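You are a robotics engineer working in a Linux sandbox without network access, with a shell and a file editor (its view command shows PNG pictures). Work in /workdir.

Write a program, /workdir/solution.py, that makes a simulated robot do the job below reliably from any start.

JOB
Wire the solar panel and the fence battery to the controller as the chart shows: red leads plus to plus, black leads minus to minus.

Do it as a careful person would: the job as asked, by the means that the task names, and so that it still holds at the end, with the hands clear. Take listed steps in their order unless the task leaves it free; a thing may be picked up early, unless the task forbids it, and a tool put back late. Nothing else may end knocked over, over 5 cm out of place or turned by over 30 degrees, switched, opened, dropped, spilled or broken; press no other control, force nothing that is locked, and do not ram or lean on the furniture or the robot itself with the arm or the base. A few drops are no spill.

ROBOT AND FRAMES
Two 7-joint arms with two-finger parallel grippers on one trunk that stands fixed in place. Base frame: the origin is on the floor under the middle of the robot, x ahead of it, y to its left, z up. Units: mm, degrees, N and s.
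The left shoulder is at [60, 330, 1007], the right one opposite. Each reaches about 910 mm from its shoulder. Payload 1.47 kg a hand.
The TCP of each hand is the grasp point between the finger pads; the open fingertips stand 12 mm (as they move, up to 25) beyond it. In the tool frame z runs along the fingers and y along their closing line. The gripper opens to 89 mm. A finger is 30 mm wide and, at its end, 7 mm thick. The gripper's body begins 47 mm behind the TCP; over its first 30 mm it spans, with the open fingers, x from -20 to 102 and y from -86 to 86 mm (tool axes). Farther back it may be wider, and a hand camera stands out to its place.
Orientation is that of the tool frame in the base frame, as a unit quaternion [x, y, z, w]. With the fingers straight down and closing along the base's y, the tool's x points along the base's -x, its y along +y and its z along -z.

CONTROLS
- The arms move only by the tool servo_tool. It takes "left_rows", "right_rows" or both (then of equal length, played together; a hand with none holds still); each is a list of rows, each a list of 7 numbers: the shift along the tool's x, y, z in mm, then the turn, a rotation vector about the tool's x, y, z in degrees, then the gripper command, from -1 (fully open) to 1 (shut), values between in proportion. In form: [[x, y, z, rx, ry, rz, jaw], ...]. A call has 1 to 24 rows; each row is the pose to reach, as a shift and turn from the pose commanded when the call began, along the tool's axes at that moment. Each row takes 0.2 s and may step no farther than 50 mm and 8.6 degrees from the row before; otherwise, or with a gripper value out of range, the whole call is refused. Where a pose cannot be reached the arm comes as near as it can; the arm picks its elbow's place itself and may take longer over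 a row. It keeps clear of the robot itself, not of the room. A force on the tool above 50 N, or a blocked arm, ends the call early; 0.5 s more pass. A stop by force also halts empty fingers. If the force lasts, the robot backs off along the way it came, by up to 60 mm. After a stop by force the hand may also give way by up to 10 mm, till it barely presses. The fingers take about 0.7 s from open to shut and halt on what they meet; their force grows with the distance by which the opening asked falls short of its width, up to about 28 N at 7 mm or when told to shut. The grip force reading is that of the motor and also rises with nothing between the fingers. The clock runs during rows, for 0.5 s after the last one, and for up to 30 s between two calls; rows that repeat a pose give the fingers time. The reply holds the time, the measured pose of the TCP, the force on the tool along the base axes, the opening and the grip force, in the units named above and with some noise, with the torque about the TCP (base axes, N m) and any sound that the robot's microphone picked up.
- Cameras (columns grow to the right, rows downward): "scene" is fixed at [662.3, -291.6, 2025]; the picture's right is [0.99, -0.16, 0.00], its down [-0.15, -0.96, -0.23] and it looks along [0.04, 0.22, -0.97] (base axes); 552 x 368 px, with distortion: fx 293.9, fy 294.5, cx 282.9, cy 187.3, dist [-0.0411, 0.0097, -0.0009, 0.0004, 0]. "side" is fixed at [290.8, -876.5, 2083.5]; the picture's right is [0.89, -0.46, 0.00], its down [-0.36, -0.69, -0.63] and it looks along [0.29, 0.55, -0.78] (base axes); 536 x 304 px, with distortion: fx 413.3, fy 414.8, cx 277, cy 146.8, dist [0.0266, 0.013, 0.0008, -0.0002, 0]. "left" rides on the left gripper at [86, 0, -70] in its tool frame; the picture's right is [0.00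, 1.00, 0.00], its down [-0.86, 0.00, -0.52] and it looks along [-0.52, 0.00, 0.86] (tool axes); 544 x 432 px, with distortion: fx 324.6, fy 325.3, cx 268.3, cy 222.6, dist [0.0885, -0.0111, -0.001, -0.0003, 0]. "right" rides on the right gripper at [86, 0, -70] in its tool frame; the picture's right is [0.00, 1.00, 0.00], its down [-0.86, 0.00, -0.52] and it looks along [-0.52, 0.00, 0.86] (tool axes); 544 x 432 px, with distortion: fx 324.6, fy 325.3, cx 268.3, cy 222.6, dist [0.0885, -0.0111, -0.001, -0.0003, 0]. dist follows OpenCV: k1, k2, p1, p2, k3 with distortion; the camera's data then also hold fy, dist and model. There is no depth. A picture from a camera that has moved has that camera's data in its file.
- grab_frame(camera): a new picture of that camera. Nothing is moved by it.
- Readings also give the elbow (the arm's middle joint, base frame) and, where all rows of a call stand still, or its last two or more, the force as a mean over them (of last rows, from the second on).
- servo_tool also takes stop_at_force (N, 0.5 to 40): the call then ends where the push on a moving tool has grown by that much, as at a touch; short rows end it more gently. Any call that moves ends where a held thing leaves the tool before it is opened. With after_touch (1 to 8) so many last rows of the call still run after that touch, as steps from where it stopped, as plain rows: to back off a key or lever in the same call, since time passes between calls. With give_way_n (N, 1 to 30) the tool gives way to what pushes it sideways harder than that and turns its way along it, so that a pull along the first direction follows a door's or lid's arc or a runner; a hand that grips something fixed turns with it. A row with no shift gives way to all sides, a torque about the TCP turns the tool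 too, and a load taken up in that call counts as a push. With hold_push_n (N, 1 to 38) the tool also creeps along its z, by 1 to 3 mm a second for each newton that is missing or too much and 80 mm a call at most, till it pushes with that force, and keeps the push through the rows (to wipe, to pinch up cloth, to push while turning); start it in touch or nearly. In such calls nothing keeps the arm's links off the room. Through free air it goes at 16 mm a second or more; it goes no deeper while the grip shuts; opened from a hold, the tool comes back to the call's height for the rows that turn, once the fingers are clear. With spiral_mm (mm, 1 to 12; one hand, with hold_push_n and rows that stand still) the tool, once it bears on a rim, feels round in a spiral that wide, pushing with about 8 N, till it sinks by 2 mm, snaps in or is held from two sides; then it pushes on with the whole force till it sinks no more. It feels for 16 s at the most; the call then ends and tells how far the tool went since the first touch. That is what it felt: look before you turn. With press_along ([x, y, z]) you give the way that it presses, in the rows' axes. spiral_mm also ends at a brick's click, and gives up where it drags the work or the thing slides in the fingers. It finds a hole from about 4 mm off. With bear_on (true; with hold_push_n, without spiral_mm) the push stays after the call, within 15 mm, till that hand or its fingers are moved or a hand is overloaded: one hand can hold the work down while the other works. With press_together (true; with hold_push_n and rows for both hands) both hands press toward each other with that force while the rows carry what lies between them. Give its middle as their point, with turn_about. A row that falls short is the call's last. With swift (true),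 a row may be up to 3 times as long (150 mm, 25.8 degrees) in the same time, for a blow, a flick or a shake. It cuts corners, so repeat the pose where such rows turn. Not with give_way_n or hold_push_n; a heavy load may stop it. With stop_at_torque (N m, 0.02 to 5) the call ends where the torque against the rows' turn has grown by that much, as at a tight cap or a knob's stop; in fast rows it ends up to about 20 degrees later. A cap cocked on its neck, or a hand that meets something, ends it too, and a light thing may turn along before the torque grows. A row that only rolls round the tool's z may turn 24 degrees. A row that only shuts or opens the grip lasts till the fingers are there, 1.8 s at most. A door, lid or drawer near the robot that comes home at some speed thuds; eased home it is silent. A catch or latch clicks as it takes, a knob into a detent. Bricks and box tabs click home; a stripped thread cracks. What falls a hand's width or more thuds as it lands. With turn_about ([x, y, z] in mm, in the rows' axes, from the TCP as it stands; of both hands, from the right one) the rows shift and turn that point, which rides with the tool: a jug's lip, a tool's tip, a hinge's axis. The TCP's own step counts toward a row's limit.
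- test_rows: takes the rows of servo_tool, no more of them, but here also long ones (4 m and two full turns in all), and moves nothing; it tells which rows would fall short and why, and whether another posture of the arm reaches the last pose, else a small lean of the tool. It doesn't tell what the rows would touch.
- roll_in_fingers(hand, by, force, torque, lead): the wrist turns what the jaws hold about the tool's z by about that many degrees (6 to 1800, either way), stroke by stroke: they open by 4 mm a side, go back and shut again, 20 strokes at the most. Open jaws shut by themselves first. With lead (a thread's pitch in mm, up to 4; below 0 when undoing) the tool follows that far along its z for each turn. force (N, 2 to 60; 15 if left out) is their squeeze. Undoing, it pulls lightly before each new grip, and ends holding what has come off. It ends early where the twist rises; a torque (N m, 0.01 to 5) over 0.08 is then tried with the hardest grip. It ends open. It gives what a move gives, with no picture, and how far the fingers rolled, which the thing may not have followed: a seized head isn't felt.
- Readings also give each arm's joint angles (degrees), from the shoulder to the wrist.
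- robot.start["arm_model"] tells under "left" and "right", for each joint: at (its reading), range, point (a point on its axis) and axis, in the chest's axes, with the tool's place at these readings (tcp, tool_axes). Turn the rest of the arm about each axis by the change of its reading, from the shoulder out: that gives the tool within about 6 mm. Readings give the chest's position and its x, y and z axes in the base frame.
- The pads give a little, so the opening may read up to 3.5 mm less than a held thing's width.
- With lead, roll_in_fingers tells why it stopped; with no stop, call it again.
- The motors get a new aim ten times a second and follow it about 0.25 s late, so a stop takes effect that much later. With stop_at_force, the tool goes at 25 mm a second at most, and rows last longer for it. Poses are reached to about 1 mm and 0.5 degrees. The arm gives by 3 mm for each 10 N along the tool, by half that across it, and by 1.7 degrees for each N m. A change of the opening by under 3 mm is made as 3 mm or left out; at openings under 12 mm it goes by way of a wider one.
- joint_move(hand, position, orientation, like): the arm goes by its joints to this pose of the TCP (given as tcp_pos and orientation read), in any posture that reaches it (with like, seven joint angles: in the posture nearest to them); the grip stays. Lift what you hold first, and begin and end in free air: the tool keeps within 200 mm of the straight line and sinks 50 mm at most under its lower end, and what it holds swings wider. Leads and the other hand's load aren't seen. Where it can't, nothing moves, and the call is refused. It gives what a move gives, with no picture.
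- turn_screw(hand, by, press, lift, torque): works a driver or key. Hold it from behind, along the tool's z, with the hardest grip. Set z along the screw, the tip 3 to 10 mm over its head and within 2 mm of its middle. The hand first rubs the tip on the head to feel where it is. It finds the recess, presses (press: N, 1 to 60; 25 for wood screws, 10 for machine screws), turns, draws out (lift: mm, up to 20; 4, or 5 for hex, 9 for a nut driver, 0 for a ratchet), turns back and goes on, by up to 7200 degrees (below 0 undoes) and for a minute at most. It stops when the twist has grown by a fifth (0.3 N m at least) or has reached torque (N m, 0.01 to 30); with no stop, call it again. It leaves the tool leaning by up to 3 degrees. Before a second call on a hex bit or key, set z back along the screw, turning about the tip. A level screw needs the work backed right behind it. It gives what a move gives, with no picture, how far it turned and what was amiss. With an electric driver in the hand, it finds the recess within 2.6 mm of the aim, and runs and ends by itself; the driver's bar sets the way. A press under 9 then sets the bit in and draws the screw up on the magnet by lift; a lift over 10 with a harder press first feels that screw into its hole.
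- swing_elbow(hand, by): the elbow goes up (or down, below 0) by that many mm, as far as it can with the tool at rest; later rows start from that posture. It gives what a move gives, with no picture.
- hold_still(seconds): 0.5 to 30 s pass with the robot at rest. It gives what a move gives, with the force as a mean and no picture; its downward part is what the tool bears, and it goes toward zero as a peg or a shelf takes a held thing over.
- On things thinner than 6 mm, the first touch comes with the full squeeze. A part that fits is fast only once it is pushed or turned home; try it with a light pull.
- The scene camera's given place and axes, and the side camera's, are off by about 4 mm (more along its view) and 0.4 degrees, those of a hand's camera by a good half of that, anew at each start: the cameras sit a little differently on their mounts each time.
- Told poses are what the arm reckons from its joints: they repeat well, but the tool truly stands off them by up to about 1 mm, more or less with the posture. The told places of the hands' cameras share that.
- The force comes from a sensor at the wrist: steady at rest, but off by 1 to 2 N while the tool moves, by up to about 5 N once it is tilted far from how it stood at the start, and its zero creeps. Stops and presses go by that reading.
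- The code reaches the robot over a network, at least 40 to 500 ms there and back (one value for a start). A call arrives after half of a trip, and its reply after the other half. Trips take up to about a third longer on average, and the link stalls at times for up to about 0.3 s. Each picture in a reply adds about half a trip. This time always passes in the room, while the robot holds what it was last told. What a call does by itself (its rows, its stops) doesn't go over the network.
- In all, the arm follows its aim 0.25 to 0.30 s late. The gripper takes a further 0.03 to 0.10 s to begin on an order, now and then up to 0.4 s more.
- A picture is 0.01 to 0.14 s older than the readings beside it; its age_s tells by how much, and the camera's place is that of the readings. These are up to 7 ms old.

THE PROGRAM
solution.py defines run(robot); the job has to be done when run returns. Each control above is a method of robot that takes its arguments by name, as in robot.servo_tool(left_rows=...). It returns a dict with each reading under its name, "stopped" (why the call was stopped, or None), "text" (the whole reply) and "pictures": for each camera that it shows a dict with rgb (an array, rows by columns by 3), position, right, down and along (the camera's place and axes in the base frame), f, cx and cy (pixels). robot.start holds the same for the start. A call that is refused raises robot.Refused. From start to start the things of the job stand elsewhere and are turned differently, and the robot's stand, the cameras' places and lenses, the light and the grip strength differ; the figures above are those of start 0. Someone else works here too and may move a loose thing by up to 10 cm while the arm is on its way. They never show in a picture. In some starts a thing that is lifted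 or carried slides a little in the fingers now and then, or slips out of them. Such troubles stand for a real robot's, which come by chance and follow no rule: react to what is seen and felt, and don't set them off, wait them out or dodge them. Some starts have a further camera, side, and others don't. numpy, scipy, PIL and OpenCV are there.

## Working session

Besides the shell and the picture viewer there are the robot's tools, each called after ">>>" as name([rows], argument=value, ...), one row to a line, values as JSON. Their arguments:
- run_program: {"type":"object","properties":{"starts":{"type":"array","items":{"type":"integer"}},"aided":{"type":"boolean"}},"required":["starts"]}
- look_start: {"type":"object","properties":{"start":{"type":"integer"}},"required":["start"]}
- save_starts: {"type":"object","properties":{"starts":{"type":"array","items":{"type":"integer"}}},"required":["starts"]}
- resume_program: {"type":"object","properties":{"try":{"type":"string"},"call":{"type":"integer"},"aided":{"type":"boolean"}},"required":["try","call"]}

Start 0 reads:
time_s: 0.0
left_tcp_pos: [428.5, 175.2, 1054.1]
left_orientation: [0.003, 1.0, 0.002, 0.001]
left_ft_force: [0.0, 0.0, 0.0]
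left_torque: [0.0, 0.0, 0.0]
left_width: 88.7
left_finger_force: 0.0
left_joint angles: [39.4, -16.0, -14.3, 118.6, -4.2, 77.0, -153.9]
left_elbow: [43.0, 359.9, 1303.1]
right_tcp_pos: [457.7, -659.0, 1110.1]
right_orientation: [0.0, 1.0, 0.0, 0.0]
right_ft_force: [0.0, 0.0, 0.0]
right_torque: [0.0, 0.0, 0.0]
right_width: 88.7
right_finger_force: 0.1
right_joint angles: [-26.2, 8.9, -15.1, 82.9, 2.3, 88.5, 138.8]
right_elbow: [140.1, -383.9, 1288.9]
chest position: [-0.0, -0.2, 1007.0]
chest axes: [[1.0, 0.0, 0.0], [0.0, 1.0, 0.0], [0.0, 0.0, 1.0]]
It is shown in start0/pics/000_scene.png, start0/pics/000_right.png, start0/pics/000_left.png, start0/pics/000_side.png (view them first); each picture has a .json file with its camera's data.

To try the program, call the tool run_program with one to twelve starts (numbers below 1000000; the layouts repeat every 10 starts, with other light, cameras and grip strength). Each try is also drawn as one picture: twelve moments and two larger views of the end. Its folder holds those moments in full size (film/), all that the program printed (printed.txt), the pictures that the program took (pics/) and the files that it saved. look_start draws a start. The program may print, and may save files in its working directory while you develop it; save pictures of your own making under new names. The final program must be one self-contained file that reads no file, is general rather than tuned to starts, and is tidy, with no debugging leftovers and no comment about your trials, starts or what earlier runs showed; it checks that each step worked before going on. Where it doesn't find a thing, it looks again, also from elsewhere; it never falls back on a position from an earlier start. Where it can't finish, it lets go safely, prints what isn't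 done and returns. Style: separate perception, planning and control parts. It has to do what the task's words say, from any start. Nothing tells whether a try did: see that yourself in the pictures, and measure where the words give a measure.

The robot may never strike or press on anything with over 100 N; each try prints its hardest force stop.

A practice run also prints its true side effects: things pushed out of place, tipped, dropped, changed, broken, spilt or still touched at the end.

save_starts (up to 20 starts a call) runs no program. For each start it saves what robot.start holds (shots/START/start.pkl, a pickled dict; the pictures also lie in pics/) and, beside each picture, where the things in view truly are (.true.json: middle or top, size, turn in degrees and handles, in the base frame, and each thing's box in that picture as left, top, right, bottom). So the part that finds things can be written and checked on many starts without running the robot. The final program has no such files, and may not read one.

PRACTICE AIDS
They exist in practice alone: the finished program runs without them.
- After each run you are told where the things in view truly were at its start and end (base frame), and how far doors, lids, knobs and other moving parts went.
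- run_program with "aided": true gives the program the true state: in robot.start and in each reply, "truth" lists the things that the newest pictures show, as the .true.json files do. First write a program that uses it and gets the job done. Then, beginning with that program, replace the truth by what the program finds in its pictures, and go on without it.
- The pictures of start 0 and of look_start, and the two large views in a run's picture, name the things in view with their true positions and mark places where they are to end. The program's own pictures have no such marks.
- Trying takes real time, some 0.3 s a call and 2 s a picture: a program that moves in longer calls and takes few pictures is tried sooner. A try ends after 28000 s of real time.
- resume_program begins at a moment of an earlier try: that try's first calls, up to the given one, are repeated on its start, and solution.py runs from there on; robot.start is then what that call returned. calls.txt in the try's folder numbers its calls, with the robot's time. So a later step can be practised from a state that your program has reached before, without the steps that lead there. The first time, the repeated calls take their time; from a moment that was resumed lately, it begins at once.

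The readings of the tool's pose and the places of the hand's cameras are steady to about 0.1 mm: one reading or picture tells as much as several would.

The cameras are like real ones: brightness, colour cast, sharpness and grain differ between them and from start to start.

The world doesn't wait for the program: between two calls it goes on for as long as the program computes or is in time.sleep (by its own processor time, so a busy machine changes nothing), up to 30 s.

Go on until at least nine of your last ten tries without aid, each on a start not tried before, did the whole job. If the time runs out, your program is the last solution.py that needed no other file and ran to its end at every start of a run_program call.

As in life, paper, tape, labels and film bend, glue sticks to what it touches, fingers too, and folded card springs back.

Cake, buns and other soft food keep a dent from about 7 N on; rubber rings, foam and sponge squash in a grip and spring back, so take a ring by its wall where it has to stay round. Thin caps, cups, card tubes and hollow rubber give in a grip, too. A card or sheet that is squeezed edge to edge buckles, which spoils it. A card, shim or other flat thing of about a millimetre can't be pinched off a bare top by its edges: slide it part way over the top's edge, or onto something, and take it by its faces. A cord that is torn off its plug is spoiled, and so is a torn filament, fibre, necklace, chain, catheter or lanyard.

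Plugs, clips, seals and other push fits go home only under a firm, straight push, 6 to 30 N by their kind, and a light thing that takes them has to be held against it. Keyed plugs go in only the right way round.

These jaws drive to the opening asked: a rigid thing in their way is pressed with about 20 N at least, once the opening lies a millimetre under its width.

```bash
cd /workdir; ls -laR . | head -60; cat start0/pics/*.json; nproc; free -g; python3 --version
```

```text
.:
total 16
drwxr-xr-x  4 agent agent 4096 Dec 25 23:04 .
drwxr-xr-x 22 root  root  4096 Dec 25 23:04 ..
drwxr-xr-x  2 agent agent 4096 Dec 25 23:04 pics
drwxr-xr-x  3 agent agent 4096 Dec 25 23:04 start0

./pics:
total 8
drwxr-xr-x 2 agent agent 4096 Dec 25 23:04 .
drwxr-xr-x 4 agent agent 4096 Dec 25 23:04 ..

./start0:
total 12
drwxr-xr-x 3 agent agent 4096 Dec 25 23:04 .
drwxr-xr-x 4 agent agent 4096 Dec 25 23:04 ..
drwxr-xr-x 2 agent agent 4096 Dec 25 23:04 pics

./start0/pics:
total 1140
drwxr-xr-x 2 agent agent   4096 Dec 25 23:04 .
drwxr-xr-x 3 agent agent   4096 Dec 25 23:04 ..
-rw-r--r-- 1 agent agent    272 Jan  1  1970 000_left.json
-rw-r--r-- 1 agent agent 301882 Jan  1  1970 000_left.png
-rw-r--r-- 1 agent agent    271 Jan  1  1970 000_right.json
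-rw-r--r-- 1 agent agent 259368 Jan  1  1970 000_right.png
-rw-r--r-- 1 agent agent    274 Jan  1  1970 000_scene.json
-rw-r--r-- 1 agent agent 297537 Jan  1  1970 000_scene.png
-rw-r--r-- 1 agent agent    274 Jan  1  1970 000_side.json
-rw-r--r-- 1 agent agent 276472 Jan  1  1970 000_side.png
{"position": [342.0, 175.4, 1123.5], "right": [0.0081, 1.0, 0.0069], "down": [0.8556, -0.0105, 0.5176], "along": [0.5177, 0.0017, -0.8556], "f": 324.6, "cx": 268.3, "cy": 222.6, "fy": 325.3, "dist": [0.0885, -0.0111, -0.001, -0.0003, 0], "model": "radial", "age_s": 0.041}{"position": [371.2, -658.9, 1179.4], "right": [0.0008, 1.0, 0.0043], "down": [0.8566, -0.0028, 0.516], "along": [0.516, 0.0032, -0.8566], "f": 324.6, "cx": 268.3, "cy": 222.6, "fy": 325.3, "dist": [0.0885, -0.0111, -0.001, -0.0003, 0], "model": "radial", "age_s": 0.032}{"position": [662.3, -291.6, 2025.0], "right": [0.9874, -0.158, 0.0], "down": [-0.1539, -0.9619, -0.226], "along": [0.0357, 0.2231, -0.9741], "f": 293.9, "cx": 282.9, "cy": 187.3, "fy": 294.5, "dist": [-0.0411, 0.0097, -0.0009, 0.0004, 0], "model": "radial", "age_s": 0.082}{"position": [290.8, -876.5, 2083.5], "right": [0.8864, -0.4629, 0.0], "down": [-0.3613, -0.6918, -0.6252], "along": [0.2894, 0.5542, -0.7805], "f": 413.3, "cx": 277.0, "cy": 146.8, "fy": 414.8, "dist": [0.0266, 0.013, 0.0008, -0.0002, 0], "model": "radial", "age_s": 0.099}2
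               total        used        free      shared  buff/cache   available
Mem:               3           0           3           0           0           3
Swap:              0           0           0
Python 3.13.15
```

View /workdir/start0/pics/000_scene.png

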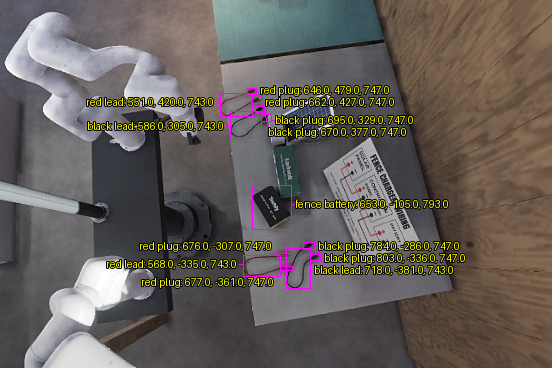

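View /workdir/start0/pics/000_right.png

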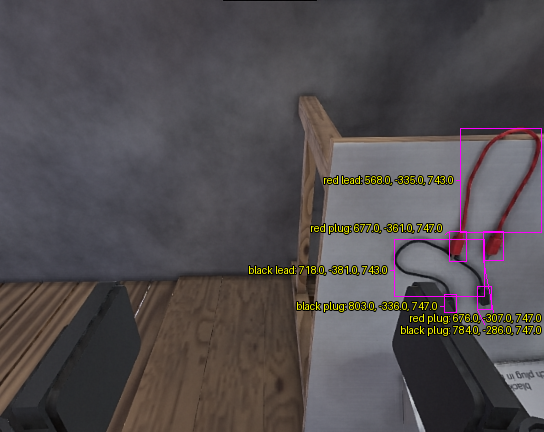

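View /workdir/start0/pics/000_left.png

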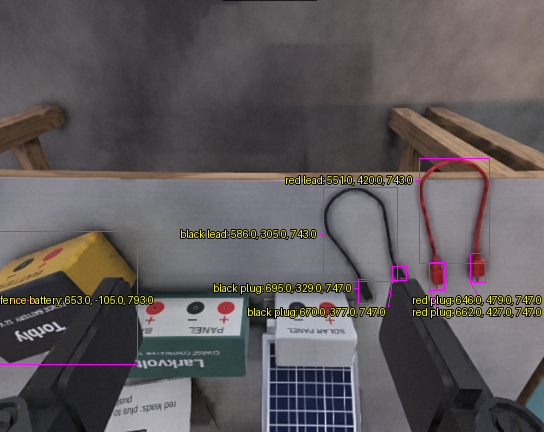

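View /workdir/start0/pics/000_side.png

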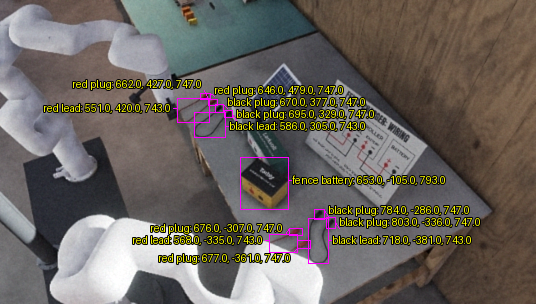

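>>> save_starts(starts=[0,1,2,3,4,5,6,7,8,9,10,11,12,13,14,15,16,17,18,19])

```text
shots/0: start.pkl, pics/000_scene.true.json, pics/000_right.true.json, pics/000_left.true.json, pics/000_side.true.json
shots/1: start.pkl, pics/000_scene.true.json, pics/000_right.true.json, pics/000_left.true.json, pics/000_side.true.json
shots/2: start.pkl, pics/000_scene.true.json, pics/000_right.true.json, pics/000_left.true.json, pics/000_side.true.json
shots/3: start.pkl, pics/000_scene.true.json, pics/000_right.true.json, pics/000_left.true.json, pics/000_side.true.json
shots/4: start.pkl, pics/000_scene.true.json, pics/000_right.true.json, pics/000_left.true.json, pics/000_side.true.json
shots/5: start.pkl, pics/000_scene.true.json, pics/000_right.true.json, pics/000_left.true.json, pics/000_side.true.json
shots/6: start.pkl, pics/000_scene.true.json, pics/000_right.true.json, pics/000_left.true.json, pics/000_side.true.json
shots/7: start.pkl, pics/000_scene.true.json, pics/000_right.true.json, pics/000_left.true.json, pics/000_side.true.json
shots/8: start.pkl, pics/000_scene.true.json, pics/000_right.true.json, pics/000_left.true.json, pics/000_side.true.json
shots/9: start.pkl, pics/000_scene.true.json, pics/000_right.true.json, pics/000_left.true.json, pics/000_side.true.json
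shots/10: start.pkl, pics/000_scene.true.json, pics/000_right.true.json, pics/000_left.true.json, pics/000_side.true.json
shots/11: start.pkl, pics/000_scene.true.json, pics/000_right.true.json, pics/000_left.true.json, pics/000_side.true.json
shots/12: start.pkl, pics/000_scene.true.json, pics/000_right.true.json, pics/000_left.true.json, pics/000_side.true.json
shots/13: start.pkl, pics/000_scene.true.json, pics/000_right.true.json, pics/000_left.true.json, pics/000_side.true.json
shots/14: start.pkl, pics/000_scene.true.json, pics/000_right.true.json, pics/000_left.true.json, pics/000_side.true.json
shots/15: start.pkl, pics/000_scene.true.json, pics/000_right.true.json, pics/000_left.true.json, pics/000_side.true.json
shots/16: start.pkl, pics/000_scene.true.json, pics/000_right.true.json, pics/000_left.true.json, pics/000_side.true.json
shots/17: start.pkl, pics/000_scene.true.json, pics/000_right.true.json, pics/000_left.true.json, pics/000_side.true.json
shots/18: start.pkl, pics/000_scene.true.json, pics/000_right.true.json, pics/000_left.true.json, pics/000_side.true.json
shots/19: start.pkl, pics/000_scene.true.json, pics/000_right.true.json, pics/000_left.true.json, pics/000_side.true.json
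```

```bash
cd /workdir; ls -R shots/0; cat shots/0/pics/000_scene.true.json; echo; cat shots/0/pics/000_left.true.json; python3 -c "
import pickle
d=pickle.load(open('shots/0/start.pkl','rb'))
for k,v in d.items():
    if k=='pictures':
        for c,p in v.items(): print(c,{a:(b if a!='rgb' else b.shape) for a,b in p.items()})
    else: print(k,':',v)
"; pip list 2>/dev/null
```

```text
shots/0:
pics
start.pkl

shots/0/pics:
000_left.json
000_left.png
000_left.true.json
000_right.json
000_right.png
000_right.true.json
000_scene.json
000_scene.png
000_scene.true.json
000_side.json
000_side.png
000_side.true.json
{"time_s": 0.0, "things": [{"name": "red lead", "centre": [551.0, 420.0, 743.0], "corners": [[622.0, 471.0, 747.0], [491.0, 427.0, 742.0], [502.0, 376.0, 742.0], [638.0, 420.0, 747.0]], "top_z": 747.0, "box": [220, 93, 252, 116]}, {"name": "red plug", "centre": [646.0, 479.0, 747.0], "size": [14.0, 14.0, 54.0], "yaw": -73.0, "tilt": 90, "foot_top_z": [740.0, 754.0], "box": [247, 88, 256, 94]}, {"name": "red plug", "centre": [662.0, 427.0, 747.0], "size": [14.0, 14.0, 54.0], "yaw": -73.0, "tilt": 90, "foot_top_z": [740.0, 754.0], "box": [251, 97, 261, 103]}, {"name": "black lead", "centre": [586.0, 305.0, 743.0], "corners": [[648.0, 366.0, 747.0], [523.0, 299.0, 742.0], [549.0, 257.0, 742.0], [672.0, 317.0, 747.0]], "top_z": 747.0, "box": [230, 111, 261, 137]}, {"name": "black plug", "centre": [670.0, 377.0, 747.0], "size": [14.0, 14.0, 54.0], "yaw": -63.0, "tilt": 90, "foot_top_z": [740.0, 754.0], "box": [255, 106, 264, 112]}, {"name": "black plug", "centre": [695.0, 329.0, 747.0], "size": [14.0, 14.0, 54.0], "yaw": -63.0, "tilt": 90, "foot_top_z": [740.0, 754.0], "box": [261, 114, 271, 121]}, {"name": "red lead", "centre": [568.0, -335.0, 743.0], "corners": [[511.0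, -308.0, 742.0], [509.0, -361.0, 742.0], [652.0, -362.0, 747.0], [651.0, -308.0, 747.0]], "top_z": 747.0, "box": [243, 255, 280, 276]}, {"name": "red plug", "centre": [676.0, -307.0, 747.0], "size": [14.0, 14.0, 54.0], "yaw": -89.0, "tilt": 90, "foot_top_z": [740.0, 754.0], "box": [278, 253, 291, 257]}, {"name": "red plug", "centre": [677.0, -361.0, 747.0], "size": [14.0, 14.0, 54.0], "yaw": -89.0, "tilt": 90, "foot_top_z": [740.0, 754.0], "box": [280, 266, 292, 270]}, {"name": "black lead", "centre": [718.0, -381.0, 743.0], "corners": [[761.0, -294.0, 747.0], [670.0, -423.0, 742.0], [709.0, -447.0, 742.0], [780.0, -345.0, 747.0]], "top_z": 747.0, "box": [286, 248, 310, 288]}, {"name": "black plug", "centre": [784.0, -286.0, 747.0], "size": [14.0, 14.0, 54.0], "yaw": -69.0, "tilt": 90, "foot_top_z": [740.0, 754.0], "box": [303, 242, 314, 249]}, {"name": "black plug", "centre": [803.0, -336.0, 747.0], "size": [14.0, 14.0, 54.0], "yaw": -69.0, "tilt": 90, "foot_top_z": [740.0, 754.0], "box": [310, 254, 320, 260]}, {"name": "fence battery", "centre": [653.0, -105.0, 793.0], "size": [151.0, 98.0, 106.0], "yaw": -68.0, "tilt": 0, "foot_top_z": [740.0, 846.0], "box": [252, 185, 291, 229]}]}
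{"time_s": 0.0, "things": [{"name": "red lead", "centre": [551.0, 420.0, 743.0], "corners": [[622.0, 471.0, 747.0], [491.0, 427.0, 742.0], [502.0, 376.0, 742.0], [638.0, 420.0, 747.0]], "top_z": 747.0, "box": [419, 158, 489, 263]}, {"name": "red plug", "centre": [646.0, 479.0, 747.0], "size": [14.0, 14.0, 54.0], "yaw": -73.0, "tilt": 90, "foot_top_z": [740.0, 754.0], "box": [470, 253, 485, 282]}, {"name": "red plug", "centre": [662.0, 427.0, 747.0], "size": [14.0, 14.0, 54.0], "yaw": -73.0, "tilt": 90, "foot_top_z": [740.0, 754.0], "box": [429, 262, 444, 290]}, {"name": "black lead", "centre": [586.0, 305.0, 743.0], "corners": [[648.0, 366.0, 747.0], [523.0, 299.0, 742.0], [549.0, 257.0, 742.0], [672.0, 317.0, 747.0]], "top_z": 747.0, "box": [323, 187, 397, 281]}, {"name": "black plug", "centre": [670.0, 377.0, 747.0], "size": [14.0, 14.0, 54.0], "yaw": -63.0, "tilt": 90, "foot_top_z": [740.0, 754.0], "box": [392, 266, 406, 280]}, {"name": "black plug", "centre": [695.0, 329.0, 747.0], "size": [14.0, 14.0, 54.0], "yaw": -63.0, "tilt": 90, "foot_top_z": [740.0, 754.0], "box": [358, 279, 373, 303]}, {"name": "red lead", "centre": [568.0, -335.0, 743.0], "corners": [[511.0, -308.0, 742.0], [509.0, -361.0, 742.0], [652.0, -362.0, 747.0], [651.0, -308.0, 747.0]], "top_z": 747.0}, {"name": "red plug", "centre": [676.0, -307.0, 747.0], "size": [14.0, 14.0, 54.0], "yaw": -89.0, "tilt": 90, "foot_top_z": [740.0, 754.0]}, {"name": "red plug", "centre": [677.0, -361.0, 747.0], "size": [14.0, 14.0, 54.0], "yaw": -89.0, "tilt": 90, "foot_top_z": [740.0, 754.0]}, {"name": "black lead", "centre": [718.0, -381.0, 743.0], "corners": [[761.0, -294.0, 747.0], [670.0, -423.0, 742.0], [709.0, -447.0, 742.0], [780.0, -345.0, 747.0]], "top_z": 747.0}, {"name": "black plug", "centre": [784.0, -286.0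, 747.0], "size": [14.0, 14.0, 54.0], "yaw": -69.0, "tilt": 90, "foot_top_z": [740.0, 754.0]}, {"name": "black plug", "centre": [803.0, -336.0, 747.0], "size": [14.0, 14.0, 54.0], "yaw": -69.0, "tilt": 90, "foot_top_z": [740.0, 754.0]}, {"name": "fence battery", "centre": [653.0, -105.0, 793.0], "size": [151.0, 98.0, 106.0], "yaw": -68.0, "tilt": 0, "foot_top_z": [740.0, 846.0], "box": [-17, 231, 137, 364]}]}stopped : None
text : time_s: 0.0
left_tcp_pos: [428.5, 175.2, 1054.1]
left_orientation: [0.003, 1.0, 0.002, 0.001]
left_ft_force: [0.0, 0.0, 0.0]
left_torque: [0.0, 0.0, 0.0]
left_width: 88.7
left_finger_force: 0.0
left_joint angles: [39.4, -16.0, -14.3, 118.6, -4.2, 77.0, -153.9]
left_elbow: [43.0, 359.9, 1303.1]
right_tcp_pos: [457.7, -659.0, 1110.1]
right_orientation: [0.0, 1.0, 0.0, 0.0]
right_ft_force: [0.0, 0.0, 0.0]
right_torque: [0.0, 0.0, 0.0]
right_width: 88.7
right_finger_force: 0.1
right_joint angles: [-26.2, 8.9, -15.1, 82.9, 2.3, 88.5, 138.8]
right_elbow: [140.1, -383.9, 1288.9]
chest position: [-0.0, -0.2, 1007.0]
chest axes: [[1.0, 0.0, 0.0], [0.0, 1.0, 0.0], [0.0, 0.0, 1.0]]
time_s : 0.0
left_tcp_pos : [428.5, 175.2, 1054.1]
left_orientation : [0.003, 1.0, 0.002, 0.001]
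left_ft_force : [0.0, 0.0, 0.0]
left_torque : [0.0, 0.0, 0.0]
left_width : 88.7
left_finger_force : 0.0
left_joint angles : [39.4, -16.0, -14.3, 118.6, -4.2, 77.0, -153.9]
left_elbow : [43.0, 359.9, 1303.1]
right_tcp_pos : [457.7, -659.0, 1110.1]
right_orientation : [0.0, 1.0, 0.0, 0.0]
right_ft_force : [0.0, 0.0, 0.0]
right_torque : [0.0, 0.0, 0.0]
right_width : 88.7
right_finger_force : 0.1
right_joint angles : [-26.2, 8.9, -15.1, 82.9, 2.3, 88.5, 138.8]
right_elbow : [140.1, -383.9, 1288.9]
chest position : [-0.0, -0.2, 1007.0]
chest axes : [[1.0, 0.0, 0.0], [0.0, 1.0, 0.0], [0.0, 0.0, 1.0]]
scene {'position': array([ 662.3, -291.6, 2025. ]), 'right': array([ 0.9874, -0.158 ,  0.    ]), 'down': array([-0.1539, -0.9619, -0.226 ]), 'along': array([ 0.0357,  0.2231, -0.9741]), 'f': 293.9, 'cx': 282.9, 'cy': 187.3, 'fy': 294.5, 'dist': array([-0.0411,  0.0097, -0.0009,  0.0004,  0.    ]), 'model': 'radial', 'age_s': 0.082, 'rgb': (368, 552, 3)}
right {'position': array([ 371.2, -658.9, 1179.4]), 'right': array([8.0e-04, 1.0e+00, 4.3e-03]), 'down': array([ 0.8566, -0.0028,  0.516 ]), 'along': array([ 0.516 ,  0.0032, -0.8566]), 'f': 324.6, 'cx': 268.3, 'cy': 222.6, 'fy': 325.3, 'dist': array([ 0.0885, -0.0111, -0.001 , -0.0003,  0.    ]), 'model': 'radial', 'age_s': 0.032, 'rgb': (432, 544, 3)}
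left {'position': array([ 342. ,  175.4, 1123.5]), 'right': array([0.0081, 1.    , 0.0069]), 'down': array([ 0.8556, -0.0105,  0.5176]), 'along': array([ 0.5177,  0.0017, -0.8556]), 'f': 324.6, 'cx': 268.3, 'cy': 222.6, 'fy': 325.3, 'dist': array([ 0.0885, -0.0111, -0.001 , -0.0003,  0.    ]), 'model': 'radial', 'age_s': 0.041, 'rgb': (432, 544, 3)}
side {'position': array([ 290.8, -876.5, 2083.5]), 'right': array([ 0.8864, -0.4629,  0.    ]), 'down': array([-0.3613, -0.6918, -0.6252]), 'along': array([ 0.2894,  0.5542, -0.7805]), 'f': 413.3, 'cx': 277.0, 'cy': 146.8, 'fy': 414.8, 'dist': array([ 0.0266,  0.013 ,  0.0008, -0.0002,  0.    ]), 'model': 'radial', 'age_s': 0.099, 'rgb': (304, 536, 3)}
arm_model : {'left': {'at': [39.38, -16.04, -14.3, 118.59, -4.24, 77.01, -153.88], 'range': [[-175.0, 175.0], [-116.0, 118.0], [-175.0, 175.0], [-3.0, 181.0], [-175.0, 175.0], [-95.0, 178.0], [-175.0, 175.0]], 'point': [[60.0, 330.0, 0.0], [60.0, 330.0, 0.0], [-2.6, 381.4, 281.6], [43.4, 360.4, 295.7], [360.1, 208.5, 294.0], [360.1, 208.5, 294.0], [428.2, 174.8, 197.0]], 'axis': [[0.0, 0.0, -1.0], [0.6344, 0.773, 0.0], [0.2136, -0.1753, -0.9611], [0.4312, 0.8997, -0.0682], [-0.8719, 0.435, 0.2248], [0.4472, 0.8944, 0.0039], [-0.0018, -0.0035, 1.0]], 'slides': [False, False, False, False, False, False, False], 'tcp': [428.5, 175.3, 47.2], 'tool_axes': [[-1.0, 0.0077, -0.0017], [0.0077, 1.0, 0.0035], [0.0018, 0.0035, -1.0]]}, 'right': {'at': [-26.23, 8.9, -15.12, 82.9, 2.33, 88.52, 138.77], 'range': [[-175.0, 175.0], [-116.0, 118.0], [-175.0, 175.0], [-3.0, 181.0], [-175.0, 175.0], [-95.0, 178.0], [-175.0, 175.0]], 'point': [[60.0, -330.0, 0.0], [60.0, -330.0, 0.0], [100.7, -350.0, 289.5], [139.5, -384.5, 281.6], [400.6, -609.1, 350.1], [400.6, -609.1, 350.1], [457.8, -659.2, 253.0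]], 'axis': [[0.0, 0.0, 1.0], [0.4419, 0.897, 0.0], [0.1388, -0.0684, 0.988], [0.6578, 0.7521, -0.0404], [0.7518, -0.6589, -0.0262], [0.6591, 0.752, 0.0002], [-0.0002, 0.0005, -1.0]], 'slides': [False, False, False, False, False, False, False], 'tcp': [457.7, -659.1, 103.2], 'tool_axes': [[-1.0, 0.0002, 0.0002], [0.0002, 1.0, 0.0005], [-0.0002, 0.0005, -1.0]]}}
```

```bash
cd /workdir; python3 -c "
import sys,pkgutil
print([m.name for m in pkgutil.iter_modules() if 'site-packages' in str(m.module_finder)])
import cv2,numpy,scipy; print(cv2.__version__,numpy.__version__,scipy.__version__)
"
mkdir -p view; cat > mont.py <<'E'
import sys,cv2,numpy as np
def mont(ims,cols,scale=1):
    h=max(i.shape[0] for i in ims); w=max(i.shape[1] for i in ims)
    rows=(len(ims)+cols-1)//cols
    M=np.zeros((rows*h,cols*w,3),np.uint8)
    for k,i in enumerate(ims):
        M[k//cols*h:k//cols*h+i.shape[0],k%cols*w:k%cols*w+i.shape[1]]=i
    if scale!=1: M=cv2.resize(M,None,fx=scale,fy=scale,interpolation=cv2.INTER_CUBIC if scale>1 else cv2.INTER_AREA)
    return M
if __name__=='__main__':
    out,cols,scale=sys.argv[1],int(sys.argv[2]),float(sys.argv[3])
    cv2.imwrite(out,mont([cv2.imread(f) for f in sys.argv[4:]],cols,scale))
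E
python3 mont.py view/a.png 3 1 shots/{0,1,2,3,4,5,6,7,8,9}/pics/000_scene.png
python3 mont.py view/b.png 3 1 shots/{0,1,2,3,4,5,6,7,8,9}/pics/000_left.png
python3 mont.py view/c.png 3 1 shots/{0,1,2,3,4,5,6,7,8,9}/pics/000_right.png
```

```text
['OpenGL', 'PIL', 'absl', 'etils', 'fsspec', 'glfw', 'importlib_resources', 'mujoco', 'numpy', 'scipy', 'typing_extensions', 'zipp']
4.12.0 2.3.5 1.16.1
```

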